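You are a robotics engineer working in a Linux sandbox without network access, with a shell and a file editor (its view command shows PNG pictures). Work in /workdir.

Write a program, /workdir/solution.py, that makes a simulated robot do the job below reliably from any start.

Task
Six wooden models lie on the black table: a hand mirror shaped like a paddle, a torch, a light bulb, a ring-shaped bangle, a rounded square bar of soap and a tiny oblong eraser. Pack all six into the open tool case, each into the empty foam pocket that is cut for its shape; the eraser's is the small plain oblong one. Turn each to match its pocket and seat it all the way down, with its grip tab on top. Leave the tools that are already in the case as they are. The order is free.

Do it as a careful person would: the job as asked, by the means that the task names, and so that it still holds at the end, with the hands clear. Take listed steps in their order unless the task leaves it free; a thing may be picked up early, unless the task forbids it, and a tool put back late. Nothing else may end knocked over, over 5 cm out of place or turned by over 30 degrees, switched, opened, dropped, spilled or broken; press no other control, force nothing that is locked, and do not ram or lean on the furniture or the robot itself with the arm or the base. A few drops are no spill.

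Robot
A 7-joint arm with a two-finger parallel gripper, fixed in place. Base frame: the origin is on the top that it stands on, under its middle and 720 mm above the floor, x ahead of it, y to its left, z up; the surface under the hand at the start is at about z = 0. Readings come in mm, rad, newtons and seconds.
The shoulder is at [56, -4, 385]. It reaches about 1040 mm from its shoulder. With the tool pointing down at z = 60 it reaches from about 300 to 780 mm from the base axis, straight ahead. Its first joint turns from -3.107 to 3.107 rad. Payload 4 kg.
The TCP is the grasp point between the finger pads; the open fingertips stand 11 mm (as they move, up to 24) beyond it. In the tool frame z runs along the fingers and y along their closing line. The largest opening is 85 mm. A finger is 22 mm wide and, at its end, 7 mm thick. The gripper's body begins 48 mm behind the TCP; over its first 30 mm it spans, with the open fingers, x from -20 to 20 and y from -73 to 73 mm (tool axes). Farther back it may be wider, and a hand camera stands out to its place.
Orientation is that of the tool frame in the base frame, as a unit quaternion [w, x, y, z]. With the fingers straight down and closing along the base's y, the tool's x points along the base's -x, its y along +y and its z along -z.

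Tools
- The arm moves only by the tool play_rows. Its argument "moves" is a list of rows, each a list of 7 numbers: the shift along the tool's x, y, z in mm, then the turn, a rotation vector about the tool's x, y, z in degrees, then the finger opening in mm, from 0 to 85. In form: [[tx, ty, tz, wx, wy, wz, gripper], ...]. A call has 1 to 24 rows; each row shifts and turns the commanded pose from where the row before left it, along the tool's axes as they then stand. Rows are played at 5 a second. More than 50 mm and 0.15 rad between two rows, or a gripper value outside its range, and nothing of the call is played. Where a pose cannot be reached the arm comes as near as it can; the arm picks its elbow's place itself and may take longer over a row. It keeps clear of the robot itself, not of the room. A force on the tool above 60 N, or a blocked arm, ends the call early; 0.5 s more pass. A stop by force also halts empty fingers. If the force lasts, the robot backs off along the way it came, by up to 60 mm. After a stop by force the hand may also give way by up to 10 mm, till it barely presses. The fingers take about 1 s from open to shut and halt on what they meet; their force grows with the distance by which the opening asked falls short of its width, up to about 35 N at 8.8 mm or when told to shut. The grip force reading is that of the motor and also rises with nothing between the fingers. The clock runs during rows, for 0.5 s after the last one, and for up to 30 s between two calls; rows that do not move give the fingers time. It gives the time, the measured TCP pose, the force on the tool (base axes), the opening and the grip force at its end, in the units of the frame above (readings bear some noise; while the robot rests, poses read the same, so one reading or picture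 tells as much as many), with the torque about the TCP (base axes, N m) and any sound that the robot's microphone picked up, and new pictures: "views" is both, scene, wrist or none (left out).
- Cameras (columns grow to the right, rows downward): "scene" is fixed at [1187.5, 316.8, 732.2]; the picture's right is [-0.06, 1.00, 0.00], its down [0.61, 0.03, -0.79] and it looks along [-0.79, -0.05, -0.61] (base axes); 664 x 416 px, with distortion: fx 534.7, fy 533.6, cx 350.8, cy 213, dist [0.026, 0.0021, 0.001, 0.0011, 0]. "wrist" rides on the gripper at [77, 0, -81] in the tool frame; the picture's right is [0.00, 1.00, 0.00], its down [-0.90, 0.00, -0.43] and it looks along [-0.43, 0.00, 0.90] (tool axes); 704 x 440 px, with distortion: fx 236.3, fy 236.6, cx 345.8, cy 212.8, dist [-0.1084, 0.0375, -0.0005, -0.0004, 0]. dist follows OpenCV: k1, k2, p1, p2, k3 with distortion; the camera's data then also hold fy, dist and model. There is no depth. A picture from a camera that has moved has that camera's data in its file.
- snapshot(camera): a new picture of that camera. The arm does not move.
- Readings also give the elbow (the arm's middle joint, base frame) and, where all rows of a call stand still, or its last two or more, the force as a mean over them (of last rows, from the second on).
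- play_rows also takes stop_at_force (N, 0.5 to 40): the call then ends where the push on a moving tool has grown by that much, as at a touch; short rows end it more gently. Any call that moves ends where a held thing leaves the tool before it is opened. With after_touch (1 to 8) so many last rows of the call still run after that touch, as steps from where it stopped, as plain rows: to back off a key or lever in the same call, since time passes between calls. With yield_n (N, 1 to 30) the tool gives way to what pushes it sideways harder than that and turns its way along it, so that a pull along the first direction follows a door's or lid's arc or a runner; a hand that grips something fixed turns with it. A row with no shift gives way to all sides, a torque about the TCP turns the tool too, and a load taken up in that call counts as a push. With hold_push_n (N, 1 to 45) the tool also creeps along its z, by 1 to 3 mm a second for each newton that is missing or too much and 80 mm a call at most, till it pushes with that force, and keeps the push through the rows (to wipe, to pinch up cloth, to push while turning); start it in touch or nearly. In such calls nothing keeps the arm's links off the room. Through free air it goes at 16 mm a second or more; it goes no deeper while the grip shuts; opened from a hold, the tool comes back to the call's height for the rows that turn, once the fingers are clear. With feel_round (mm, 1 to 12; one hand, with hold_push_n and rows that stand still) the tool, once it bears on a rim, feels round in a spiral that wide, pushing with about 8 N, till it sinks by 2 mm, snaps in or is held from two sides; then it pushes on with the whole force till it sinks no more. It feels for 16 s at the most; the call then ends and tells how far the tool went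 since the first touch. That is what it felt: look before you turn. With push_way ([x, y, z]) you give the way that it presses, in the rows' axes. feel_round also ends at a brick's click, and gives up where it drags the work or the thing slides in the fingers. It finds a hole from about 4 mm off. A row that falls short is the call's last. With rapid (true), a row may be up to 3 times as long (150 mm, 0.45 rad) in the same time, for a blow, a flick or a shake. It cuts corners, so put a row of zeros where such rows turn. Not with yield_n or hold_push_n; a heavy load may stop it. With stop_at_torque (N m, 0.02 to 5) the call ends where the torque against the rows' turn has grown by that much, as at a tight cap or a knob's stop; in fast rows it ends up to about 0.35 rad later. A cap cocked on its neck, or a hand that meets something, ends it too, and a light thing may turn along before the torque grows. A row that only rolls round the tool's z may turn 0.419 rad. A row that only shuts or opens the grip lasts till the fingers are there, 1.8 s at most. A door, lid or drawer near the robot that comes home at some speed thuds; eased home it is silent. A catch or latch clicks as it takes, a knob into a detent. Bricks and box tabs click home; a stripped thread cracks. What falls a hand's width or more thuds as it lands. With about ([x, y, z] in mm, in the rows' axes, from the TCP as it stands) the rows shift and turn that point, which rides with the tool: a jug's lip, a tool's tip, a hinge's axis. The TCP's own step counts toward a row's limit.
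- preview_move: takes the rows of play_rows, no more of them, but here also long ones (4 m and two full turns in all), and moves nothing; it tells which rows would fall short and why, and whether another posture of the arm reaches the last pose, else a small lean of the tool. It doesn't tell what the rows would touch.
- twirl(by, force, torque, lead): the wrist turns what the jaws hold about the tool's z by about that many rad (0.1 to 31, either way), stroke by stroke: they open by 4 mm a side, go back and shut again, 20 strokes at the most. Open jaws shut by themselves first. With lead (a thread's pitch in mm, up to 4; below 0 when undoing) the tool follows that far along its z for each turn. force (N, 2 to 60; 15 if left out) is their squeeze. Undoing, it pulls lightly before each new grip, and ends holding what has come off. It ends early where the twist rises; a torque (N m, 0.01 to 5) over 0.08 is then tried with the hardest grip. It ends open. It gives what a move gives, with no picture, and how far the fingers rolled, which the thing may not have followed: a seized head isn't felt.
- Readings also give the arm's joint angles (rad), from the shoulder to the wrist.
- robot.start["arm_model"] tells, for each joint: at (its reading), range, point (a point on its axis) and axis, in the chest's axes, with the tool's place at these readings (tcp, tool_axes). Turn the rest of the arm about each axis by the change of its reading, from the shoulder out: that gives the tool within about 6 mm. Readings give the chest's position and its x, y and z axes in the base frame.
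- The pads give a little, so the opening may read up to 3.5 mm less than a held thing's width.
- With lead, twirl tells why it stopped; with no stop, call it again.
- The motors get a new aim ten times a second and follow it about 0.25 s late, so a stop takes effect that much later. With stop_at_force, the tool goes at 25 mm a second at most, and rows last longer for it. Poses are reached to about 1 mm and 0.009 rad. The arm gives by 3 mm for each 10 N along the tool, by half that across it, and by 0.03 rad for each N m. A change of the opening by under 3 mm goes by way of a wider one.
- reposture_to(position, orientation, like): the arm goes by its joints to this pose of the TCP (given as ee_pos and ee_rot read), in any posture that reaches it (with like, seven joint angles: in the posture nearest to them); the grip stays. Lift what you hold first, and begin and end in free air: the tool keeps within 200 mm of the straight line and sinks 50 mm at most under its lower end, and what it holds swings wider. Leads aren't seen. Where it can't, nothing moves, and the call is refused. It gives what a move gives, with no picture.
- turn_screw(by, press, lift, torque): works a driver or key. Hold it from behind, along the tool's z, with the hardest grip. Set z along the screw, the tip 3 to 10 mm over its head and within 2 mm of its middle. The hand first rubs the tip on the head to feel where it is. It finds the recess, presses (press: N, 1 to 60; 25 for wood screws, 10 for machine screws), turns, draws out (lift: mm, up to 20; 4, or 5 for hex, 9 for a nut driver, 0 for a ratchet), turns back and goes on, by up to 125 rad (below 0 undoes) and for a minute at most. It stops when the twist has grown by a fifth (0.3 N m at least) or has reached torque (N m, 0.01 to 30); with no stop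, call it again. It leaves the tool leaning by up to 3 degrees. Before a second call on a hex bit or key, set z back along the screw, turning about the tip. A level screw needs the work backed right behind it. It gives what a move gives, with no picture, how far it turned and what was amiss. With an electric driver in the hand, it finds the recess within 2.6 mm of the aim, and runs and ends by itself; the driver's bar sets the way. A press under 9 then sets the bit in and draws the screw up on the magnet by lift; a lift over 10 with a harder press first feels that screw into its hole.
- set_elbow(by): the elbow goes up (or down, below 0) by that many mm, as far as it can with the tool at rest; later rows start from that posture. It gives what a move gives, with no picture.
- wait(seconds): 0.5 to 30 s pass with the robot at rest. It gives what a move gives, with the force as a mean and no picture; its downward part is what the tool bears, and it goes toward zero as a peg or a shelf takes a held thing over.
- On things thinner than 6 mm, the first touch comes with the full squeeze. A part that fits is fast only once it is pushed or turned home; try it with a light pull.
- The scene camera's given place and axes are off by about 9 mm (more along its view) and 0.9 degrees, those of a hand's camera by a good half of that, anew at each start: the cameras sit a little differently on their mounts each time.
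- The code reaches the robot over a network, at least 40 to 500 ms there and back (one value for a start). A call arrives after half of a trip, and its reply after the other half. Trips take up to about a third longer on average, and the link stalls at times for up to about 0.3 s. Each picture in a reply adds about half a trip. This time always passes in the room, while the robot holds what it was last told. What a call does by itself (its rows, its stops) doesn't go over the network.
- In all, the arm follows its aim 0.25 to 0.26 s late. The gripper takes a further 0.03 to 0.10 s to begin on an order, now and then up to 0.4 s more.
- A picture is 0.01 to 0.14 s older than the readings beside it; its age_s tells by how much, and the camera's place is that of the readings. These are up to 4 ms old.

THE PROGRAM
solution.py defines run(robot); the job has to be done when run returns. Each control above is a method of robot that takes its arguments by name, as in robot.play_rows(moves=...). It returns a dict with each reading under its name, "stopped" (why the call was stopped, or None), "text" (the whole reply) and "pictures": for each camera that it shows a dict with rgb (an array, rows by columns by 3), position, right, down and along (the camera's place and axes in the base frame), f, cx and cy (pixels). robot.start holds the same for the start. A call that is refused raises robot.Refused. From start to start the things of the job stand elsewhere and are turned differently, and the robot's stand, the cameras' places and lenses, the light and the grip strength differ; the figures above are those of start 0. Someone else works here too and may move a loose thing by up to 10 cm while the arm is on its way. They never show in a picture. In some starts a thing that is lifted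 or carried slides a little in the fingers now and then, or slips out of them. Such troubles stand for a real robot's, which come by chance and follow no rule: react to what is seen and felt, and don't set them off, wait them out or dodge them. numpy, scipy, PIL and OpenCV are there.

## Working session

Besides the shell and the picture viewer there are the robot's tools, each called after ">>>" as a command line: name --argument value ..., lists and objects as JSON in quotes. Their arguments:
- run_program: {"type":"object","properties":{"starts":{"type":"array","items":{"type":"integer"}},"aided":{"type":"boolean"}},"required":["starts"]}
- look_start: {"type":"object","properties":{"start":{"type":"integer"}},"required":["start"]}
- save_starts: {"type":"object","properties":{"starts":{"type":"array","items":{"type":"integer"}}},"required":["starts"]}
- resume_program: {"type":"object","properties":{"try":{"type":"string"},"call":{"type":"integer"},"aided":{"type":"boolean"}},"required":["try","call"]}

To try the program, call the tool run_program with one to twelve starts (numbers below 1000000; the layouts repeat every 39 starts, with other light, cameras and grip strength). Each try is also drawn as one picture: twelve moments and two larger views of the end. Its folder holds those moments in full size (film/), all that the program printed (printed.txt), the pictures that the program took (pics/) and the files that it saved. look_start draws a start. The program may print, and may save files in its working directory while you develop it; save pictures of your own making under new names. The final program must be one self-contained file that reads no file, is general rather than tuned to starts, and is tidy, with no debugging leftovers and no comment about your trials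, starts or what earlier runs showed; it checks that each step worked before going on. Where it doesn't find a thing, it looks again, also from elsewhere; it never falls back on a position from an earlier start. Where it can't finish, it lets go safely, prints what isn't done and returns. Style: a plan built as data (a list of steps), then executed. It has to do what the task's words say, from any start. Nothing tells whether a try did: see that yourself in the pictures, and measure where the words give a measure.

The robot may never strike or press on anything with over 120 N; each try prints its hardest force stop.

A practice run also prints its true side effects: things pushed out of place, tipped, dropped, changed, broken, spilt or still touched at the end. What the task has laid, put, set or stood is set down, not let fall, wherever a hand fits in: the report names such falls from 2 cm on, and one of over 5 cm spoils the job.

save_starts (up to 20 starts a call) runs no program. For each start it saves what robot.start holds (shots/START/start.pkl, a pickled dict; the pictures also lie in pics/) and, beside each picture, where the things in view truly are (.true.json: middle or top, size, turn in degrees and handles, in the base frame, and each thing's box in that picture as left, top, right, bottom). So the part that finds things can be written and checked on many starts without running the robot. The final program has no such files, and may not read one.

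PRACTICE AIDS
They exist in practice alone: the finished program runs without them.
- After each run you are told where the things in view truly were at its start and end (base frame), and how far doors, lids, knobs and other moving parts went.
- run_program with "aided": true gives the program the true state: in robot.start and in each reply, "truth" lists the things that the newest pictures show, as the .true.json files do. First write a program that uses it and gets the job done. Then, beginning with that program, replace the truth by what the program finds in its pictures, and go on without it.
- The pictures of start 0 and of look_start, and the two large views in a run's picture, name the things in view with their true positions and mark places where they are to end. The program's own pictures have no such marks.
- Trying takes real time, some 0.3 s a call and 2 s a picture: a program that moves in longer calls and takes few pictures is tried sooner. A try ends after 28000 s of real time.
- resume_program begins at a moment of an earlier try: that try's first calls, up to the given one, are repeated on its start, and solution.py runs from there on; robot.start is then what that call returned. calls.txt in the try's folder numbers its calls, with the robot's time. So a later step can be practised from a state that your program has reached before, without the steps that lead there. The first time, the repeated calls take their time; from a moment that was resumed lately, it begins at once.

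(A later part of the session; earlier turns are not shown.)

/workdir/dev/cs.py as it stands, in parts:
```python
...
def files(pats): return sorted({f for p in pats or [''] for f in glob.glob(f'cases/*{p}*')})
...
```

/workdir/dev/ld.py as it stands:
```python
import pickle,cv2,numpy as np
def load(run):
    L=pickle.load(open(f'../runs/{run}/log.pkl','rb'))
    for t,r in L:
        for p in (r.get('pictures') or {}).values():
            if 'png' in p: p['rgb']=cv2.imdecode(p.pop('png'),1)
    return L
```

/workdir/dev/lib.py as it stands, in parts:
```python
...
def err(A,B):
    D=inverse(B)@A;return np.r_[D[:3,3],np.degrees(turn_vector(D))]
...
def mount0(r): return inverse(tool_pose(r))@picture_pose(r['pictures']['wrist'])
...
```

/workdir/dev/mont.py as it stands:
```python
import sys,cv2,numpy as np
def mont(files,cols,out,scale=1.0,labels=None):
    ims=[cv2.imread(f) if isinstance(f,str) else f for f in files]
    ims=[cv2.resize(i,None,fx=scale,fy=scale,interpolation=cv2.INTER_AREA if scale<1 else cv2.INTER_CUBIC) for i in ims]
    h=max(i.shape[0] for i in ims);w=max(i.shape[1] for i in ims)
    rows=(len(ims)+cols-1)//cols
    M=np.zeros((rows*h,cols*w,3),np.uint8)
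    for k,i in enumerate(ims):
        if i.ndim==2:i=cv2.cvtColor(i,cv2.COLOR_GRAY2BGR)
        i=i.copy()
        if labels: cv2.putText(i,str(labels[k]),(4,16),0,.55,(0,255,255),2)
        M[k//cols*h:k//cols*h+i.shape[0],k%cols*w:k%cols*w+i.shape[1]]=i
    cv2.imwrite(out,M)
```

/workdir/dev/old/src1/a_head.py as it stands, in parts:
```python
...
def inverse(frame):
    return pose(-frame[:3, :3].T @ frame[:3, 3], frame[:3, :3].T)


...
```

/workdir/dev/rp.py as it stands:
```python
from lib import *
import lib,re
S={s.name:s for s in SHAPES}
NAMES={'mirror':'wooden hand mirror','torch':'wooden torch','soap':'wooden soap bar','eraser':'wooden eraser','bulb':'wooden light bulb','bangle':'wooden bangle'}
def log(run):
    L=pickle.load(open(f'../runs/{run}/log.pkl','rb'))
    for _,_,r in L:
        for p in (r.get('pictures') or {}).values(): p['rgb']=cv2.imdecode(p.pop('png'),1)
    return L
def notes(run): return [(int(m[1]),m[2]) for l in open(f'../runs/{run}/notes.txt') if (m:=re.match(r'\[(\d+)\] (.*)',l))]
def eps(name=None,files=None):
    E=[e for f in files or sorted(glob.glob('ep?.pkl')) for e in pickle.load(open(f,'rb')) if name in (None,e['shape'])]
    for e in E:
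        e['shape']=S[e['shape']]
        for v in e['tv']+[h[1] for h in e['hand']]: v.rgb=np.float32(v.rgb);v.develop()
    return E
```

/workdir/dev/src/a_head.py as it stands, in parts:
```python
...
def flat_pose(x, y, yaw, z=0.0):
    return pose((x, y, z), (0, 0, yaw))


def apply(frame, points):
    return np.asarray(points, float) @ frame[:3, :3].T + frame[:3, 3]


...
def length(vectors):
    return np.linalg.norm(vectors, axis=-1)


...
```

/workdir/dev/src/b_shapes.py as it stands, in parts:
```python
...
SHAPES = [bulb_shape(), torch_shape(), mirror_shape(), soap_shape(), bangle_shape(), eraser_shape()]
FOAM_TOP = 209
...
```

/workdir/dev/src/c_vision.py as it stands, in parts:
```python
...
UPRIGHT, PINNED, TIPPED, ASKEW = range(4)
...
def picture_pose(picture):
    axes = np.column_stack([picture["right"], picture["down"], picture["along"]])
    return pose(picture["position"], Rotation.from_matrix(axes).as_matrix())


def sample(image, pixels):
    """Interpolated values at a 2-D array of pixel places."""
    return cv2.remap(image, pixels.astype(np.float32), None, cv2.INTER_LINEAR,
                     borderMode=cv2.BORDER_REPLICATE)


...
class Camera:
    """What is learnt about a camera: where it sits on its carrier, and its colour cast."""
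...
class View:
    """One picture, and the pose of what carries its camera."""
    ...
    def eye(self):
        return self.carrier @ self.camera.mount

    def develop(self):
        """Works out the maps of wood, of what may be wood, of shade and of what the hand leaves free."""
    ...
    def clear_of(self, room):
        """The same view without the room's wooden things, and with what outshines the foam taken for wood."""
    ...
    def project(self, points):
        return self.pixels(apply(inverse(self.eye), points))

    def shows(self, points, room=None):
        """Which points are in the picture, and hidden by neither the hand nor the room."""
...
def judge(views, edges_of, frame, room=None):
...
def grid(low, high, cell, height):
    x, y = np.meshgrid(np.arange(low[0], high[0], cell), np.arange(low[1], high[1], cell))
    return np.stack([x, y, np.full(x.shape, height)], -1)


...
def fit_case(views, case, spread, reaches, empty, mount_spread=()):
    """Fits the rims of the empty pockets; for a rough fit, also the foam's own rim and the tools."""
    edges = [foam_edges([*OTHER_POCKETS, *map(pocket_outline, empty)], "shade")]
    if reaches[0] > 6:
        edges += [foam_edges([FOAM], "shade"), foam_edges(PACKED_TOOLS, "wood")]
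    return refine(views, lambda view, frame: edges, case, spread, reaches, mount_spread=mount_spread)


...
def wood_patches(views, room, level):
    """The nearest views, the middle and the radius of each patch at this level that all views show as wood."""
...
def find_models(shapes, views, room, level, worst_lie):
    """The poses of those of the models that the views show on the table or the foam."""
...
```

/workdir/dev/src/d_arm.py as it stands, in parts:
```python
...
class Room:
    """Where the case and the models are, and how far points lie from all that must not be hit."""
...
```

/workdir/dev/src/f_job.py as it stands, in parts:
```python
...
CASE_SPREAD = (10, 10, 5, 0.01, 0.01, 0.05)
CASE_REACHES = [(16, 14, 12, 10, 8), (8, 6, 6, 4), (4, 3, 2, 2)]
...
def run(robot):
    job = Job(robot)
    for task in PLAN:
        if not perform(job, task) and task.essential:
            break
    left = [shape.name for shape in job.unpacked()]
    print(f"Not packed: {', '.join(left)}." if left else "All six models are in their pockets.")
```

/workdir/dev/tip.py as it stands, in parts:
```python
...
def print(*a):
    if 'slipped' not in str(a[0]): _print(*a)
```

```bash
cd /workdir; sed -n 1548,1668p solution.py; ls runs/036_start3905/film; ls runs/036_start3905/pics | head -8; cat dev/lib.py | head -60
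```

```text
        return View(picture, Camera(np.eye(4)), picture_pose(picture))


# ----------------------------------------------------------------------------------- the job

# Places to look at, in the case's frame.
FOAM_MIDDLE = (20, 40, FOAM_TOP)
TABLE_SPOTS = [(60, 560, 0), (-40, 430, 0), (-250, 580, 0), (-470, 330, 0)]
OUTER_SPOTS = [(-520, 650, 0), (-500, 120, 0), (-200, 780, 0), (180, 760, 0), (240, 380, 0), (-200, 330, 0)]
UNDER_CASE = [(-170, 250, 0), (130, 250, 0)]

CASE_SPREAD = (10, 10, 5, 0.01, 0.01, 0.05)
CASE_REACHES = [(16, 14, 12, 10, 8), (8, 6, 6, 4), (4, 3, 2, 2)]
PULL_LIMIT = 40                 # newtons
NUDGES = [(0, 0), (0, 0), (2, 0), (-2, 0), (0, 2), (0, -2)]


class Job:
    """The steps of the job. Each raises Setback if it has not worked."""

    def __init__(self, robot):
        self.arm = Arm(robot)
        self.planner = Planner(self.arm.kinematics)
        self.room = self.load = self.transfer = self.way_back = None
        self.case_may_have_sunk = False
        self.close_views = []
        self.lost_at = {}
        self.failed = {shape: [] for shape in SHAPES}

    # Moving and looking

    def travel(self, goals, replans=3):
        """Goes to the first of these postures to which there is a clear route."""
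        routes = (self.planner.route(self.room, self.arm.joints, goal, self.arm.gap, self.load) for goal in goals)
        route = next((route for route in routes if route is not None), None)
        if route is None:
            raise Setback("the arm finds no clear way")
        for start, end in itertools.pairwise(route):
            for joints in np.linspace(start, end, 2 + int(np.abs(end - start).max() / 0.8))[1:]:
                self.check_move(self.arm.swing(joints))
                if replans and np.abs(self.arm.joints - joints).max() > 0.25:
                    return self.travel(goals, replans - 1)

    def check_move(self, finished):
        if self.load and self.arm.gap < min(1.0, self.transfer.grip.width - 4):
            shape, self.load = self.load.shape, None
            self.lost_at[shape] = self.arm.tool[:3, 3]
            raise Setback("it slipped out of the fingers")
        if not finished:
            raise Setback(f"the arm was stopped ({self.arm.reading['stopped']})")

    def look(self, point, distance, slants, earlier=(), margin=25):
        """The earlier views and, for each slant from the vertical, a new one of the point."""
        views = list(earlier)
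        for slant in slants:
            self.travel(self.planner.viewpoints(self.room, self.arm.joints, self.arm.camera.mount, point,
                                                distance, slant, views, margin)[:60:5])
            views.append(self.arm.wrist_view())
        return views

    def take_stock(self, views, level, wanted, worst_lie):
        """Finds the wanted models in the views, and others that have plainly left their places."""
        for shape, frame in self.room.models.items():
            if shape not in wanted and not level and frame[2, 3] < 100:
                fit = judge(views, partial(shape_edges, shape), frame, self.room)
                if fit.seen > 0.8 and fit.score < 0.3:
                    wanted = [*wanted, shape]
        found = find_models(wanted, views, self.room, level, worst_lie)
        self.room.models.update(found)
        return found

    def missing(self):
        return [shape for shape in SHAPES if shape not in self.room.models]

    def unpacked(self):
        return [shape for shape in SHAPES if not (self.room and self.room.is_seated(shape))]

    # Finding the case and the models

    def spot_case(self):
        """Finds the case roughly; failing that, raises and turns the hand so that both cameras see anew."""
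        case = find_case(self.arm.wrist_view(), self.arm.scene_view())
        if case is None:
            turn = flat_pose(0, 0, np.copysign(2, self.arm.joints[6]))
            self.arm.glide(raised(self.arm.aim, 40) @ turn, stop_at_force=8)
            raise Setback("the case is not in sight")
        self.room = Room(case, doubt=30)

    def free_arm(self):
        """Draws the arm away from anything that it stands close to."""
        self.arm.set_fingers(85)
        self.check_move(self.arm.swing(self.planner.way_out(self.room, self.arm.joints)))

    def measure_case(self):
        """Measures the case from several sides, and with it the hand camera's mount and colour cast."""
        views = self.look(apply(self.room.case, FOAM_MIDDLE), 380, [0.25], margin=40)
        case, match = spot_case(views[0], self.room.case, 100, np.radians(np.arange(-6, 7, 1.5)), 4)[0]
        if match < 0.35:
            raise Setback("the hand's camera does not find the case")
        self.room = Room(case)
        views = self.look(apply(self.room.case, FOAM_MIDDLE), 290, [0.55, 0.15, 0.55], views, margin=40)
        foam = apply(self.room.case, grid((-300, 195), (330, 240), 10, FOAM_TOP))
        red, _, blue = np.median(np.vstack([sample(view.rgb, view.project(foam))[view.shows(foam)]
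                                            for view in views]), 0)
        self.arm.camera.blue_gain = red / blue
        for view in views:
            view.develop()
        for reaches in CASE_REACHES:
            fit = fit_case(views, self.room.case, CASE_SPREAD, reaches, self.unpacked(),
                           mount_spread=(5, 5, 6, 0.01, 0.01, 0.01))
            self.room.case = fit.frame
        if fit.score < GOOD_FIT:
            self.arm.camera.mount = self.arm.given_mount
            raise Setback("the pockets do not match the pictures")

    def remeasure_case(self, shape):
        """Measures the case anew after a pull on a model on which it rested."""
        if not self.case_may_have_sunk:
            return
        self.case_may_have_sunk, views = False, []
        self.arm.set_fingers(85)
00_0s.png
01_45s.png
02_142s.png
03_225s.png
04_432s.png
05_667s.png
06_919s.png
07_1134s.png
08_1561s.png
09_1952s.png
10_2526s.png
11_2748s.png
000_scene.json
000_scene.png
000_wrist.json
000_wrist.png
001_wrist.json
001_wrist.png
002_scene.json
002_scene.png
import glob,pickle,time,json,os
for f in sorted(glob.glob(os.path.dirname(os.path.abspath(__file__))+'/src/*.py')): exec(compile(open(f).read(),f,'exec'))
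from ld import load
from mont import mont
np.set_printoptions(suppress=True,linewidth=200,precision=2)
def err(A,B):
    D=inverse(B)@A;return np.r_[D[:3,3],np.degrees(turn_vector(D))]
def mkview(r,cam,m0):
    p=r['pictures']['wrist'];return View(p,cam,pose(r['ee_pos'],picture_pose(p)[:3,:3]@m0[:3,:3].T),r['finger_gap'])
def mount0(r): return inverse(tool_pose(r))@picture_pose(r['pictures']['wrist'])
def draw(view,edges,frame,size=(400,300),room=None,zoom=None):
    P=np.vstack([e[0] for e in edges]);u=view.project(apply(frame,P));u=np.clip(u,0,view.rgb.shape[1::-1]);c=(u.min(0)+u.max(0))/2;k=zoom or min(np.array(size)/(np.ptp(u,axis=0)*1.25+16))
    M=np.array([[k,0,size[0]/2-c[0]*k],[0,k,size[1]/2-c[1]*k]]);im=cv2.warpAffine(view.rgb.astype(np.uint8)[...,::-1],M,size,flags=cv2.INTER_CUBIC)
    for p,_,l in edges:
        W=apply(frame,p)
        for q,s in zip(view.project(W)*k+M[:,2],view.shows(W,room)): cv2.circle(im,(int(q[0]*8),int(q[1]*8)),9,(255,80,0) if not s else (0,0,255) if l=='wood' else (0,255,0),-1,cv2.LINE_AA,3)
    return im
Planner.next_transfer=lambda s,room,sh:next(filter(None,s.transfers(room,sh)),None)
```

```bash
cd /workdir; cat runs/036_start3905/pics/300_wrist.json; echo; cat dev/ld.py; cat dev/mont.py; ls dev/cases | head -40; cat dev/cs.py; cat dev/wrap.py; nproc
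```

```text
import pickle,cv2,numpy as np
def load(run):
    L=pickle.load(open(f'../runs/{run}/log.pkl','rb'))
    for t,r in L:
        for p in (r.get('pictures') or {}).values():
            if 'png' in p: p['rgb']=cv2.imdecode(p.pop('png'),1)
    return L
import sys,cv2,numpy as np
def mont(files,cols,out,scale=1.0,labels=None):
    ims=[cv2.imread(f) if isinstance(f,str) else f for f in files]
    ims=[cv2.resize(i,None,fx=scale,fy=scale,interpolation=cv2.INTER_AREA if scale<1 else cv2.INTER_CUBIC) for i in ims]
    h=max(i.shape[0] for i in ims);w=max(i.shape[1] for i in ims)
    rows=(len(ims)+cols-1)//cols
    M=np.zeros((rows*h,cols*w,3),np.uint8)
    for k,i in enumerate(ims):
        if i.ndim==2:i=cv2.cvtColor(i,cv2.COLOR_GRAY2BGR)
        i=i.copy()
        if labels: cv2.putText(i,str(labels[k]),(4,16),0,.55,(0,255,255),2)
        M[k//cols*h:k//cols*h+i.shape[0],k%cols*w:k%cols*w+i.shape[1]]=i
    cv2.imwrite(out,M)
006_start4_150_mirror.pkl
006_start5_331_eraser.pkl
006_start9_86_torch.pkl
007_start14_51_bulb.pkl
007_start14_81_torch.pkl
007_start1_190_torch.pkl
007_start1_228_mirror.pkl
007_start1_285_soap.pkl
007_start1_340_bangle.pkl
007_start1_396_eraser.pkl
007_start1_52_bulb.pkl
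007_start2_206_torch.pkl
007_start2_344_mirror.pkl
007_start2_402_soap.pkl
007_start2_458_bangle.pkl
007_start2_51_bulb.pkl
007_start2_531_eraser.pkl
007_start7_55_bulb.pkl
010_start10_215_soap.pkl
010_start10_79_torch.pkl
010_start11_151_mirror.pkl
010_start11_176_mirror.pkl
010_start11_297_eraser.pkl
011_start20_117_bulb.pkl
011_start20_226_torch.pkl
011_start20_327_mirror.pkl
011_start20_420_soap.pkl
011_start20_463_soap.pkl
011_start20_481_soap.pkl
011_start20_497_soap.pkl
011_start20_513_soap.pkl
011_start20_529_soap.pkl
011_start20_56_bulb.pkl
011_start20_688_bangle.pkl
011_start20_750_eraser.pkl
011_start20_773_eraser.pkl
011_start21_153_torch.pkl
011_start21_222_mirror.pkl
011_start21_284_soap.pkl
011_start21_353_bangle.pkl
"""search cases: cs.py make runs... collects the first search views after every drop; cs.py [filter] replays them"""
from ep import *
import sys
MID={'mirror':18,'torch':29,'soap':19.5,'eraser':15.5,'bulb':38,'bangle':16}
def make(run):
    L,N,m0,cam,case=setup(run);os.makedirs('cases',exist_ok=True)
    for i,t in N:
        if t.startswith('grasp'): n=t.split()[1]
        if t.startswith('DROP') or 'held thing left' in t or 'no longer' in t:
            sh=S[n];P=pics(L,i+1,min(i+90,len(L)-1))
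            for a,b in zip(P[::2],P[1::2]):
                tt=tr(L,a,sh)
                if tt and tr(L,b,sh) and all(length(mkview(L[k][2],cam,m0).eye[:3,3]-tt['centre'])<520 for k in (a,b)):
                    seated=[o.name for o in SHAPES if o is not sh and (x:=tr(L,a,o) or tr(L,b,o)) and length(apply(case@o.seat,(0,0,MID[o.name]))-x['centre'])<7]
                    pickle.dump(([L[k][2] for k in (a,b)],m0,cam.mount,cam.blue_gain,case,seated,tt),open(f'cases/{run}_{a}_{n}.pkl','wb'));break
def get(f):
    R,m0,mount,gain,case,seated,t=pickle.load(open(f,'rb'));cam=Camera(mount,gain)
    return S[f[:-4].split('_')[-1]],[mkview(r,cam,m0) for r in R],Room(case,{S[n]:case@S[n].seat for n in seated}),t
def files(pats): return sorted({f for p in pats or [''] for f in glob.glob(f'cases/*{p}*')})
if __name__=='__main__':
  if sys.argv[1:2]==['make']:
    for r in sys.argv[2:]:
        for d in sorted(glob.glob(f'../runs/{r}*')): make(d[8:])
  else:
    ims=[];labs=[];T=[]
    for f in files(sys.argv[1:]):
        sh,V,room,t=get(f);t0=time.time();F=find_models([sh],V,room,room.level_under(np.array(t['centre'])),ASKEW).get(sh);T.append(time.time()-t0)
        e=999 if F is None else length(apply(F,(0,0,MID[sh.name]))-t['centre']);d=-1 if F is None else np.degrees(tilt_of(F))
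        if e>6 or abs(d-t['tilt'])>12:
            print(f[6:-4].replace('_start','_'),apply(inverse(room.case),t['centre']).round(),f"t{t['tilt']}",'NONE' if F is None else f'err {e:.0f} t{d:.0f}',f'{T[-1]:.0f}s',flush=True)
    print(len(T),np.mean(T).round(1))


# ======================================================================= development wrapper
import pickle as _pickle, time as _time, traceback as _tb
_NAMES={'mirror':'wooden hand mirror','torch':'wooden torch','soap':'wooden soap bar','eraser':'wooden eraser','bulb':'wooden light bulb','bangle':'wooden bangle'}
_MID={'mirror':18,'torch':29,'soap':19.5,'eraser':15.5,'bulb':38,'bangle':16}
_LOG=[];_TXT=[]
def _note(*a): _TXT.append(f'[{len(_LOG)-1}] '+' '.join(map(str,a)))
def _r(v,n=1): return np.round(np.asarray(v,float),n).tolist()
def _err(A,B):
    D=inverse(B)@A;return _r(np.r_[D[:3,3],np.degrees(turn_vector(D))])
def _truth(name):
    for _,_,r in _LOG[::-1]:
        if r.get('pictures'):
            return next((x for x in r.get('truth') or [] if x['name']==name),None)
def _vs(shape,F):
    t=_truth(_NAMES[shape.name]);c=apply(F,(0,0,_MID[shape.name]))
    if not t: return f'at {_r(c,0)} yaw {np.degrees(yaw_of(F)):.0f} tilt {np.degrees(tilt_of(F)):.1f}'
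    return f"est-true {_r(c-t['centre'])} yaw {(np.degrees(yaw_of(F))-t['yaw']+45)%90-45:.1f} tilt {np.degrees(tilt_of(F)):.1f}/{t['tilt']} true {t['centre']} z {t['foot_top_z']}"
class _Rec:
    def __init__(s,robot): s._r=robot;s.start=robot.start;s.Refused=robot.Refused;s._keep('start',{},robot.start)
    def _keep(s,n,k,r):
        r=dict(r);r['pictures']={c:{**{a:b for a,b in p.items() if a!='rgb'},'png':cv2.imencode('.png',np.asarray(p['rgb']))[1]} for c,p in (r.get('pictures') or {}).items()}
        _LOG.append((n,k,r))
    def __getattr__(s,n):
        def f(**k):
            try: r=getattr(s._r,n)(**k)
            except s.Refused as e:
                _LOG.append((n,k,{'refused':str(e)}));_note('REFUSED',n,e);raise
            s._keep(n,k,r)
            for l in r['text'].split('\n'):
                if 'sound' in l or 'heard' in l: _note('SOUND',l)
            if r.get('stopped'): _note('stopped',n,'touch' if 'as much as was asked' in r['stopped'] else r['stopped'],'F',r.get('wrist_force'),'gap',r.get('finger_gap'))
            if n=='reposture_to' and np.abs(np.subtract(r['joint angles'],k['like'])).max()>.15: _note('QERR',_r(np.subtract(r['joint angles'],k['like']),2))
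            return r
        return f
def _spy(name,after=None):
    g=getattr(Job,name)
    def f(job,*a,**k):
        t=_time.process_time()
        try: out=g(job,*a,**k)
        except Setback as e: _note('SETBACK',name,e);raise
        except Exception: _note('BUG',_tb.format_exc());print('BUG',_tb.format_exc()[-400:]);raise
        if name not in('lift','release'): _note(name,a[0].name if a and isinstance(a[0],Shape) else '',f"t={job.arm.reading['time_s']:.0f} cpu={_time.process_time()-t:.1f}",after(job,*a) if after else '')
        return out
    f.__name__=name;setattr(Job,name,f);return f
def _case(job):
    t=_truth('mirror pocket')
    return (_err(job.room.case,flat_pose(*t['top'][:2],np.radians(t['yaw']))@flat_pose(6,96.8,0)) if t else _err(job.room.case,np.eye(4))),'mount',_err(job.arm.camera.mount,job.arm.given_mount)
def _model(job,sh): return _vs(sh,job.room.models[sh]) if sh in job.room.models else None
def _grip(job,sh):
    t=job.transfer;g=t.grip;h=inverse(sh.tab)@g.hold
    return f"w={g.width:.0f} lean={np.degrees(np.arcsin(h[2,0])):.0f} twist={difference(g.hold,g.reach)[1]:.1f} esc={_r(t.escape[-1],0)} goal={_r(t.goal[:3,3],0)} tilt={np.degrees(tilt_of(t.goal)):.0f} ready={_r(t.ready)} hover={_r(t.hover)}"
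_SP={'spot_case':_case,'measure_case':_case,'remeasure_case':lambda j,s:(_case(j)[0],round(float(_LAST[0]),2)),'survey_table':lambda j:[s.name for s in j.missing()],'inspect':_model,'choose_grip':_grip,'approach':_model,
 'grasp':lambda j,s:(j.arm.gap,j.arm.reading['finger_force'],j.arm.reading['wrist_force']),
 'measure_load':lambda j:(_err(inverse(j.load.hold)@j.transfer.grip.hold@pose((0,0,16)),pose((0,0,16))),_vs(j.load.shape,j.arm.tool@inverse(j.load.hold)),j.arm.gap,_HELD[0]),
 'align':lambda j,s:(_case(j)[0],round(float(_LAST[0]),2)),'lower':lambda j,*s:(_err(j.arm.tool@inverse(j.load.hold),j.room.case@j.transfer.goal),j.arm.reading['wrist_force']),
 'confirm':lambda j,s:(_model(j,s),'seat',_err(j.room.models[s],j.room.case@j.transfer.goal),round(float(_LAST[0]),2)),'recover':None,'review':None,'lift':None,'release':None,'search':None}
_NEW={n:_spy(n,a) for n,a in _SP.items() if hasattr(Job,n)}
for _t in globals().get('PLAN',[]): _t.steps[:]=[_NEW.get(s.__name__,s) for s in _t.steps]
_LAST=[0];_refine=refine
def refine(*a,**k):
    f=_refine(*a,**k);_LAST[0]=f.score;return f
_HELD=[0];_fit_held=fit_held_model
def fit_held_model(*a):
    f,s=_fit_held(*a);_HELD[0]=f'{f.score:.2f}/{f.seen:.1f}'+' SLID'*s;return f,s
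_run=run
def run(robot):
    try: _run(_Rec(robot))
    except Exception: _note(_tb.format_exc());print(_tb.format_exc()[-600:])
    finally:
        _pickle.dump(_LOG,open('log.pkl','wb'));open('notes.txt','w').write('\n'.join(_TXT)+'\n')
2cat: runs/036_start3905/pics/300_wrist.json: No such file or directory
```

```bash
cd /workdir; sed -n 905,975p solution.py; sed -n 1235,1290p solution.py
```

```text
                      + [shape.distance(apply(inverse(frame), points)) for shape, frame in self.models.items()],
                      axis=0)

    def from_edges(self, points):
        """How far points lie inside the table's open edges."""
        local = apply(inverse(self.table), points)
        return np.minimum(local[..., 0] - TABLE[0][0], TABLE[1][1] - local[..., 1])

    def clearance(self, tools, balls):
        """For each tool pose, the least distance of the balls from the things, table and column."""
        points = carry(tools, balls[:, :3])
        distances = np.min([self.from_things(points), points[..., 2], rod_distance(points, *COLUMN)], axis=0)
        return (distances - balls[:, 3]).min(1)

    def hides(self, eye, points):
        """Which points are hidden from an eye: on the table by the case or stand, in a pocket by the foam."""
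        behind = False
        for frame, box in ((np.eye(4), STAND), (inverse(self.case), CASE_BODY)):
            origin, ends = apply(frame, eye), apply(frame, points)
            rays = ends - origin + 1e-9
            crossings = [(np.array(corner) - origin) / rays for corner in box]
            enters, leaves = np.minimum(*crossings).max(-1), np.maximum(*crossings).min(-1)
            behind = behind | (enters < leaves) & (enters < 1) & (leaves > 0)
        on_foam = origin + rays * (FOAM_TOP - origin[..., 2:]) / rays[..., 2:]
        cells = np.clip(np.round(on_foam) + 300, 0, 599).astype(int)
        sunk = (ends[..., 2] < FOAM_TOP - 2) & (pocket_map()[cells[..., 1], cells[..., 0]] == 0)
        return behind & ((box_distance(ends, *CASE_BODY) > 0) | sunk)

    def level_under(self, point):
        """The height of the foam or of the table, whichever lies under a point."""
        x, y, _ = apply(inverse(self.case), point)
        in_case = point[2] > 100 and box_distance(np.array([x, y, 100]), *CASE_BODY) < 0
        return apply(self.case, (x, y, FOAM_TOP))[2] if in_case else 0

    def pinch(self, shape, frame):
        """The points of a model that are caught between the case and its trestle."""
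        points = apply(frame, shape.cloud)
        on_trestle = abs(points[:, 2].min() - TRESTLE_TOP) < 12
        return points[on_trestle & (box_distance(apply(inverse(self.table), points), *CASE_BODY) < 0)]

    def pins(self, shape, frame):
        return len(self.pinch(shape, frame)) > 0

    def way_free(self, shape, frame):
        """The direction in which a pinned model is pulled out by its tab."""
        return unit(((frame @ shape.tab)[:3, 3] - self.pinch(shape, frame).mean(0)) * (1, 1, 0))

    def is_seated(self, shape):
        """Whether a model was last seen all the way down in its pocket, tab on top."""
        if shape not in self.models:
            return False
        frame = inverse(self.case) @ self.models[shape]
        spine = [*(shape.corners[[shape.corners[:, 0].argmin(), shape.corners[:, 0].argmax()]] * (1, 0, 1)),
                 shape.tab[:3, 3]]
        points = shape.corners if shape.axle is None else spine
        sunk = np.abs(apply(frame, points) - apply(shape.seat, points))[:, 2].max() < 6.5
        placed = any(np.less(difference(frame, seat), (7.5, 0.17)).all() for seat in shape.seats)
        return sunk and placed and tilt_of(frame) < 0.15

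    def is_covered(self, shape):
        """Whether a stray model lies over this model's pocket."""
        rim = apply(self.case, foam_edges([pocket_outline(shape)], None)[0] + (0, 0, 5))
        return any(other.distance(apply(inverse(frame), rim)).min() < 0 for other, frame in self.models.items()
                   if other is not shape and not self.is_seated(other))


@cache
def pocket_map():
    """The six pockets, at one cell a mm, with the case's origin in the middle."""
    cells = np.zeros((600, 600), np.uint8)
    for shape in SHAPES:
        ends, at_ends = self.margins(room, nodes[:2], gap, load)

        def free(joints):
            # A tight place at either end may be left and entered, on a way that widens.
            places, margins = self.margins(room, joints, gap, load)
            away = length(places[:, None] - ends)[..., None]
            wanted = np.minimum((at_ends - (2, 6, 0.2, 25) + (0.08, 0.4, 0, 0) * away).min(1), (22, 95, 0.8, 220))
            return (margins > wanted).all(1)

        nodes = np.vstack([nodes[:2], nodes[2:][free(nodes[2:])]])
        stops = self.kinematics.forward(nodes)[0][:, :3, 3] * (1, 1, 2) * bool(load)    # a load stays low and near
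        costs, checked = self.effort(nodes[:, None], nodes) + length(stops[:, None] - stops) / 500 + 0.2, set()
        while len(checked) < 400:
            totals, following = dijkstra(costs, indices=1, return_predecessors=True)
            if np.isinf(totals[0]):
                break
            path = [0]
            while path[-1] != 1:
                path.append(following[path[-1]])
            for a, b in set(itertools.pairwise(path)) - checked:
                checked.add((a, b))
                if not free(np.linspace(nodes[a], nodes[b], 7 + int(self.effort(nodes[a], nodes[b]) / 0.03))).all():
                    costs[a, b] = costs[b, a] = np.inf
                    costs[[a, b]] += 0.002 * len(checked)       # so that other waypoints get their turn
                    break
            else:
                return nodes[path]
        return None

    def way_out(self, room, joints):
        """A posture with room to spare, on the way along which the clearance grows fastest."""
        steps = 0.04 * unit(list(itertools.product(*[(0, 1, -1)] * 4, *[(0,)] * 3)))
        for _ in range(12):
            clearance = self.margins(room, joints + steps, 85, None)[1][:, 0]
            if clearance[0] < 25:
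                joints = joints + steps[clearance.argmax()]
        return joints

    def waypoints(self, start, goal):
        """Postures above and beside the direct way."""
        seeds = np.linspace(start, goal, 4)
        tools = self.kinematics.forward(seeds)[0]
        targets = np.array([shifted(tool, (x, y, z)) for tool in tools
                            for x, y in ((0, 0), (90, 0), (-90, 0), (0, 90), (0, -90))
                            for z in (tools[[0, -1], 2, 3].max() - tool[2, 3], 40, 130, 250, 380)])
        joints, _ = self.kinematics.follow(np.repeat(seeds, len(targets) // len(seeds), 0), targets)
        reared = [seeds - angle * np.eye(7)[1] for angle in (0.15, 0.35, 0.6)]
        high = [seeds * (1, 0, 0, 0, 1, 1, 1) + (0, q2, 0, q4, 0, 0, 0) for q2, q4 in ((0.3, 1.3), (-0.1, 1.5))]
        # With the upper arm erect, the elbow can change sides while the hand stays where it is.
        bearings = np.linspace(*np.arctan2(tools[[0, -1], 1, 3], tools[[0, -1], 0, 3]), len(seeds))
        erect = [(seed[0], 0, seed[0] - bearing, q4, 0, 1.5, seed[6])
                 for seed, bearing in zip(seeds, bearings) for q4 in (1.3, 1.6)]
        joints = np.vstack([joints, *reared, *high, erect])
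        return joints[self.kinematics.slack(joints) > 0.02]

    def margins(self, room, joints, gap, load):
```

```bash
cd /workdir/runs/036_start3905; ls pics | grep png | sed 's/_wrist.png//' | sort -n | tr '\n' ' ' | cut -c1-1600; echo; cat pics/001_wrist.json; echo; grep -v -E "s (play_rows|reposture_to)$" calls.txt | cut -c1-110 | head -40
```

```text
000 000_scene.png 001 002_scene.png 009 014 018 025 029 033 037 041 047 055 066 071 078 080 091 097 107 112 116 119 127 130 134 137 141 145 152 154 163 167 170 174 180 184 190 194 196 201 205 210 213 215 225 228 235 242 247 249 252 260 264 274 276 278 281 283 286 291 295 298 303 306 310 313 315 319 322 325 327 330 334 337 341 344 348 351 354 357 359 362 367 372 377 379 382 386 389 395 400 404 409 413 415 419 425 429 433 435 437 441 443 445 449 451 454 459 461 463 468 470 472 477 479 481 492 496 499 503 511 515 518 520 522 526 528 530 534 536 538 543 546 548 553 555 557 562 564 566 580 587 592 596 599 601 603 607 609 611 615 618 620 625 627 629 634 636 638 643 645 647 662 666 671 677 680 683 689 694 698 702 705 708 714 719 728 732 735 737 747 750 753 758 762 766 769 772 778 783 787 793 795 797 801 803 805 809 811 813 818 820 822 827 829 831 836 838 840 856 860 868 872 878 881 883 889 892 897 904 907 910 913 917 923 926 928 930 933 935 937 942 945 948 951 954 957 959 962 964 967 971 976 981 983 986 989 994 997 1004 1008 1015 1017 1027 1031 1036 1040 1047 1049 1056 1060 1063 1069 1076 1080 1084 1086 1093 1097 1101 1105 1107 1111 1113 1116 1121 1123 1126 1129 1132 1134 1138 1142 1145 1147 1154 1157 1159 1162 1165 1168 1170 1173 1178 1181 1183 1186 1188 1190 1194 1197 1200 1203 1206 1209 1211 1214 1217 1220 1223 1228 1233 1235 1238 1241 1244 

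{"position": [411.0, 241.1, 490.8], "right": [0.0012, 1.0, -0.0], "down": [0.9023, -0.0011, 0.4311], "along": [0.4311, -0.0006, -0.9023], "f": 236.3, "cx": 345.8, "cy": 212.8, "fy": 236.6, "dist": [-0.1084, 0.0375, -0.0005, -0.0004, 0], "model": "radial", "age_s": 0.019}
2 1.2 s snapshot
```

>>> save_starts --starts '[3905]'

```text
shots/3905: start.pkl, pics/000_scene.true.json, pics/000_wrist.true.json
```

```bash
cd /workdir/dev; python - <<'E'
from mont import mont
ks=[252,260,264,274,276,278,281,283,286,291,295,298]
mont([f'../runs/036_start3905/pics/{k:03d}_wrist.png' for k in ks],4,'m1.png',0.55,ks)
E
```

```text
(no output)
```

View /workdir/dev/m1.png

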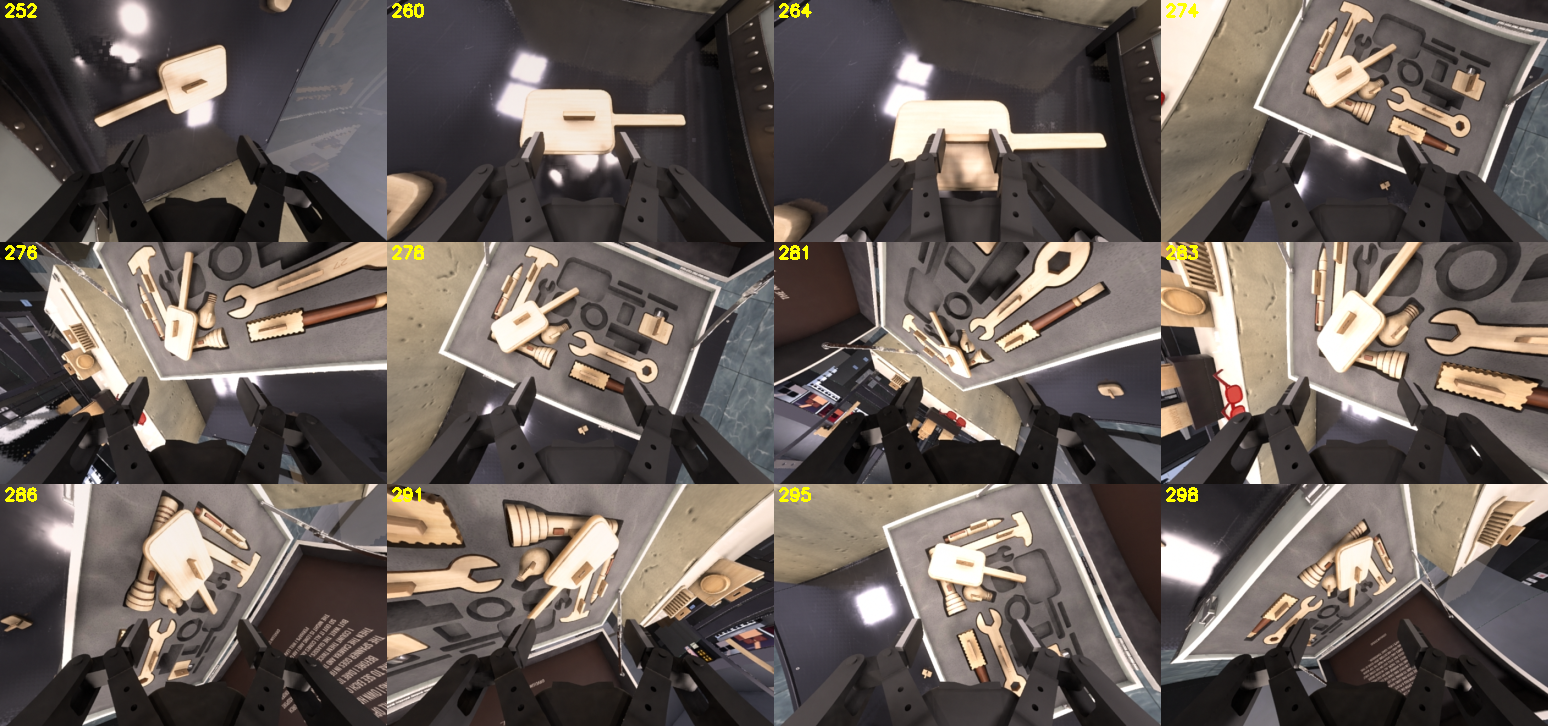

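```bash
cd /workdir/dev; cat > un.py <<'E'
"""replay of unaided runs from their pics folder"""
from rp import *
def upic(run,k):
    f=f'../runs/{run}/pics/{k:03d}_wrist';p=json.load(open(f+'.json'));p['rgb']=cv2.imread(f+'.png')[...,::-1].copy();return p
def keys(run): return sorted(int(os.path.basename(f).split('_')[0]) for f in glob.glob(f'../runs/{run}/pics/*_wrist.png'))
class Un:
    def __init__(s,run,top,yaw):
        s.run=run;st=pickle.load(open(f"../shots/{run.split('start')[1]}/start.pkl",'rb'));s.start=st
        s.m0=mount0(st);s.cam=Camera(s.m0);s.K=keys(run)
        case=flat_pose(*top,np.radians(yaw))@flat_pose(6,96.8,0)
        V=[s.view(k) for k in s.K[2:6]]
        foam=apply(case,grid((-300,195),(330,240),10,FOAM_TOP))
        red,_,blue=np.median(np.vstack([sample(v.rgb,v.project(foam))[v.shows(foam)] for v in V]),0)
        s.cam.blue_gain=red/blue
        for v in V: v.develop()
        for r in CASE_REACHES:
            f=fit_case(V,case,CASE_SPREAD,r,SHAPES,mount_spread=(5,5,6,.01,.01,.01));case=f.frame
        s.case=case;s.score=f.score
    def view(s,k,gap=85):
        p=upic(s.run,k);return View(p,s.cam,picture_pose(p)@inverse(s.m0),gap)
    def room(s,*names): return Room(s.case,{S[n]:s.case@S[n].seat for n in names})
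E
cat > t50.py <<'E'
from un import *
U=Un('036_start3905',(877,-178),45);print(U.score)
room=U.room('bulb','torch');sh=S['mirror']
for ks in [(274,276),(278,281),(283,286),(283,286,291),(295,298),(303,306)]:
    V=[U.view(k) for k in ks];t=time.time()
    W=[v.clear_of(room) for v in V]
    P=list(wood_patches(W,room,FOAM_TOP))
    print(ks,[(len(n),apply(inverse(room.case),m).round(),round(r)) for n,m,r in P])
    F=find_models([sh],V,room,FOAM_TOP,ASKEW).get(sh)
    print('   ',None if F is None else (err(F,room.case),judge(W,partial(shape_edges,sh),F,room).score),round(time.time()-t))
E
python t50.py
```

```text
0.9324573748533329
(274, 276) [(1, array([184., 176., 209.]), 32)]
    None 0
(278, 281) [(1, array([262.,   5., 209.]), 23), (2, array([174., 177., 209.]), 21)]
    None 0
(283, 286) [(1, array([180., 171., 209.]), 36)]
    None 0
(283, 286, 291) [(1, array([180., 171., 209.]), 36)]
    None 1
(295, 298) [(1, array([169., 177., 209.]), 23)]
    None 1
(303, 306) [(1, array([261.,   5., 209.]), 26), (1, array([178., 177., 209.]), 17)]
    None 0
```

```bash
cd /workdir/dev; python - <<'E'
from mont import mont
ks=[897,904,907,910,913,917,1154,1157,1159,1162,1134,1138]
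mont([f'../runs/036_start3905/pics/{k:03d}_wrist.png' for k in ks],4,'m1.png',0.55,ks)
E
```

```text
(no output)
```

View /workdir/dev/m1.png

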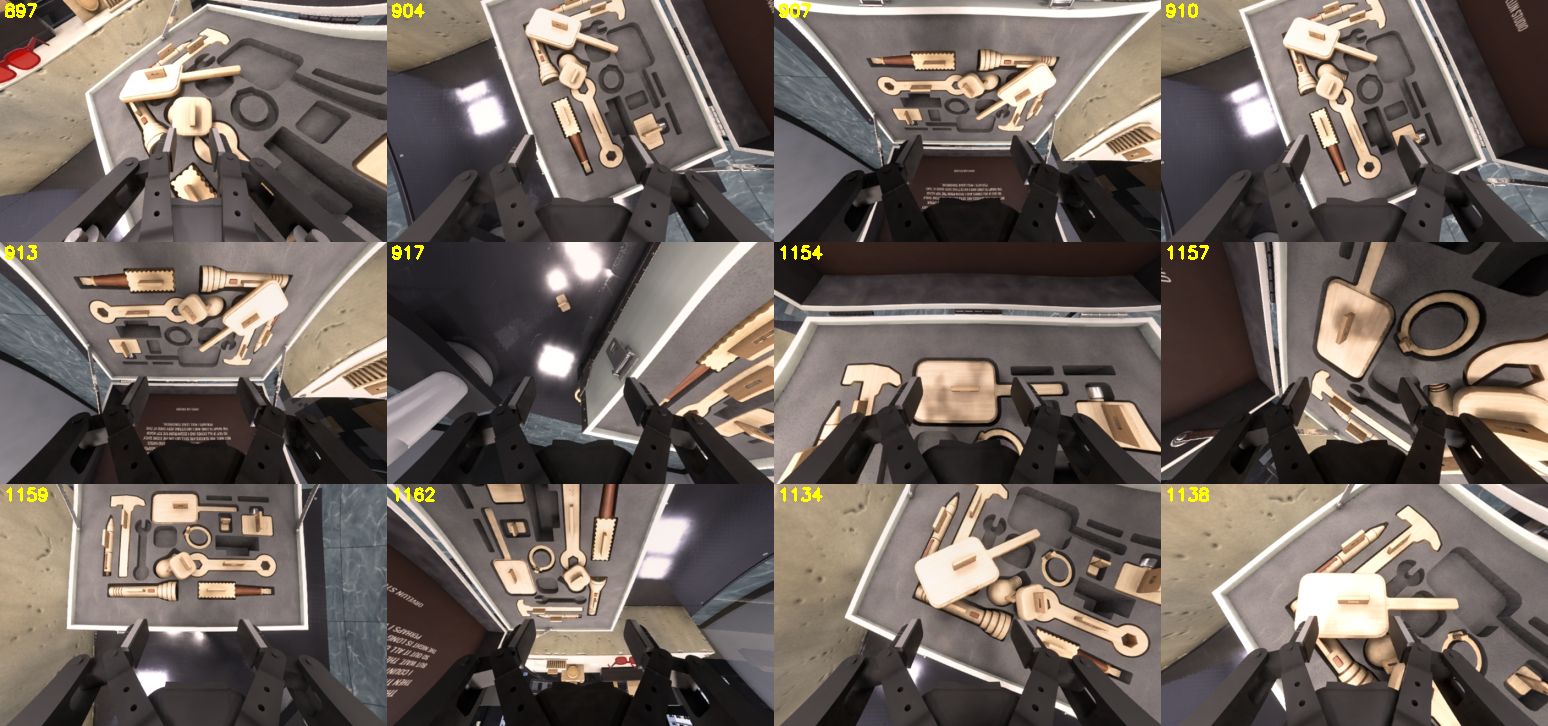

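```bash
cd /workdir/dev; cat drop.py; cat ep.py | head -30; cat nt.sh; cat ed.py; python - <<'E'
from cs import *
n=0
for f in files([]):
    R,m0,mount,gain,case,seated,t=pickle.load(open(f,'rb'))
    c=apply(inverse(case),t['centre'])
    if c[2]>150: print(f[6:-4].replace('_start','_'),c.round().astype(int).tolist(),'t',round(t['tilt']),''.join(s[0:2] for s in seated),end=' | ');n+=1
print(n,len(files([])))
E
```

```text
# ======================================================================= development: own drops, to practise recovery
_carry=Job.carry;_DROPPED=set();_RNG=[]
def carry_and_drop(job,shape):
    if shape in _DROPPED or job.transfer.goal[2,3]<100: return _carry(job,shape)
    if not _RNG: _RNG.append(np.random.default_rng(int(abs(_LOG[0][2]['pictures']['scene']['position'][0])*1000)))
    _DROPPED.add(shape)
    route=job.planner.route(job.room,job.arm.joints,job.transfer.hover,job.arm.gap,job.load)
    path=np.vstack([np.linspace(a,b,2+int(np.abs(b-a).max()/.05)) for a,b in itertools.pairwise(route)])
    job.travel([path[int(_RNG[0].uniform(.25,1)*(len(path)-1))]])
    _note('DROP',shape.name,_r(apply(inverse(job.room.case),job.arm.tool[:3,3]),0))
    job.arm.set_fingers(job.transfer.grip.width+12);job.arm.set_fingers(0);job.check_move(True)
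carry_and_drop.__name__='carry'
MOVE_MODEL[MOVE_MODEL.index(_carry)]=carry_and_drop
_print=print
def print(*a):
    if 'slipped' not in str(a[0]): _print(*a)
"""episodes from logs: per run camera, case; per grasp: table views, in-hand views"""
from rp import *
import ast
def setup(run):
    L=log(run);N=notes(run);m0=mount0(L[0][2]);cam=Camera(m0)
    end=next(i for i,t in N if t.startswith('measure_case'))
    idx=[i for i in range(1,end+1) if 'wrist' in (L[i][2].get('pictures') or {})][-4:]
    t=next(x for i in idx+[0] for x in L[i][2]['truth'] if x['name']=='mirror pocket')
    case=flat_pose(*t['top'][:2],np.radians(t['yaw']))@flat_pose(6,96.8,0)
    views=[mkview(L[i][2],cam,m0) for i in idx]
    foam=apply(case,grid((-300,195),(330,240),10,FOAM_TOP))
    red,_,blue=np.median(np.vstack([sample(v.rgb,v.project(foam))[v.shows(foam)] for v in views]),0);cam.blue_gain=red/blue
    for v in views: v.develop()
    for reaches in ((14,12,10,8,6),(8,6,6,4),(4,3,2,2)): case=fit_case(views,case,(10,10,5,.01,.01,.05),reaches,SHAPES,mount_spread=(5,5,6,.01,.01,.01)).frame
    return L,N,m0,cam,case
def pics(L,a,b): return [i for i in range(a+1,b+1) if 'wrist' in (L[i][2].get('pictures') or {})]
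def tr(L,i,sh): return next((x for x in L[i][2].get('truth') or [] if x['name']==NAMES[sh.name]),None)
def episodes(run):
    L,N,m0,cam,case=setup(run);room=Room(case);E=[];prev=0;e=None
    for i,t in N:
        w=t.split()
        if w[0]=='inspect': e=dict(run=run,shape=S[w[1]],table=pics(L,prev,i),hand=[])
        elif w[0]=='choose_grip': e['grip']=' '.join(w[4:7])
        elif w[0]=='approach': e['table']+=pics(L,prev,i)
        elif w[0]=='grasp':
            e['tool']=tool_pose(L[i][2]);e['gi']=i
            e['tv']=[mkview(L[k][2],cam,m0) for k in e['table']]
            f=find_models([e['shape']],e['tv'][:-1],room,room.level_under(e['tool'][:3,3]),False)
            if e['shape'] in f and 'twist=0.0' in e['grip']:
                e['frame']=fit_model(e['shape'],e['tv'],f[e['shape']],room).frame;e['room']=room;E.append(e)
#!/bin/bash
# nt.sh run [from to] : compact notes
awk -v a=${2:-0} -v b=${3:-99999} '{n=substr($1,2)+0; if(n>=a&&n<=b) print}' /workdir/runs/$1/notes.txt | grep -vE "recover|search .* cpu=0.0|align|stopped play_rows touch" | sed -E 's/t=[0-9]+ cpu=[0-3]\.[0-9] ?//; s/t=[0-9]+ cpu/cpu/; s/ready.*//; s/\.0\b//g; s/, / /g; s/measure_load/ml/; s/est-true //; s/twist=0 //; s/esc=\[0 0 45\] //; s/choose_grip/grip/' | cut -c1-150
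class Ed:
    def __init__(s,p): s.p='/workdir/dev/'+p;s.s=open(s.p).read()
    def __enter__(s): return s
    def __exit__(s,t,*a):
        if t is None: open(s.p,'w').write(s.s)
    def rep(s,a,b): assert s.s.count(a)==1,(s.s.count(a),a);s.s=s.s.replace(a,b)
    def span(s,a,b,new):
        assert s.s.count(a)==1,(s.s.count(a),a);i=s.s.index(a);j=s.s.index(b,i+len(a)) if b else len(s.s);s.s=s.s[:i]+new+s.s[j:]
007_14_51_bulb [71, 146, 227] t 49  | 007_14_81_torch [150, 221, 237] t 0  | 007_1_228_mirror [103, 98, 257] t 14 bu | 007_1_285_soap [82, 0, 219] t 36 bumi | 007_1_340_bangle [-39, 231, 231] t 12 bumiso | 007_1_52_bulb [-1, 185, 225] t 110  | 007_2_344_mirror [46, 8, 227] t 0  | 007_2_402_soap [117, 185, 227] t 0 mi | 010_11_176_mirror [-8, -98, 207] t 0 buto | 011_20_226_torch [142, 149, 201] t 38 bu | 011_20_327_mirror [215, 0, 239] t 13 buto | 011_21_222_mirror [24, -87, 227] t 0 buto | 011_21_284_soap [-16, 240, 237] t 15 butomi | 011_21_353_bangle [-8, 208, 226] t 2 butomiso | 011_21_60_bulb [70, 158, 219] t 60  | 011_23_325_mirror [217, 60, 238] t 13 buto | 011_23_451_bangle [35, -106, 213] t 161 butomiso | 011_23_574_bangle [35, -106, 213] t 161 butomiso | 011_23_611_eraser [-120, 35, 150] t 0 butomiso | 011_23_68_bulb [195, 169, 215] t 84  | 011_25_252_torch [100, 245, 243] t 8 bu | 011_25_314_mirror [25, 77, 237] t 5 to | 011_25_375_soap [107, 1, 228] t 0 tomi | 23 55
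```

```bash
cd /workdir/dev; cat > t51.py <<'E'
from un import *
U=Un('036_start3905',(877,-178),45);room=U.room('bulb','torch');ims=[]
for k in (897,904,907,1134,1138):
    v=U.view(k);c=v.project(np.array([764,-23,240.]));d=length(v.eye[:3,3]-(764,-23,240));z=d/110
    M=np.array([[z,0,150-c[0]*z],[0,z,150-c[1]*z]]);w=v.clear_of(room)
    im=v.rgb.astype(np.uint8)[...,::-1]
    m=np.dstack([v.solid*255*w.free,v.solid*255,v.solid*255*w.free+60*~w.free]).astype(np.uint8)
    ims.append([cv2.warpAffine(x,M,(300,300),flags=cv2.INTER_CUBIC) for x in (im,m)])
mont([a for a,b in ims]+[b for a,b in ims],5,'m1.png')
E
python t51.py
```

```text
(no output)
```

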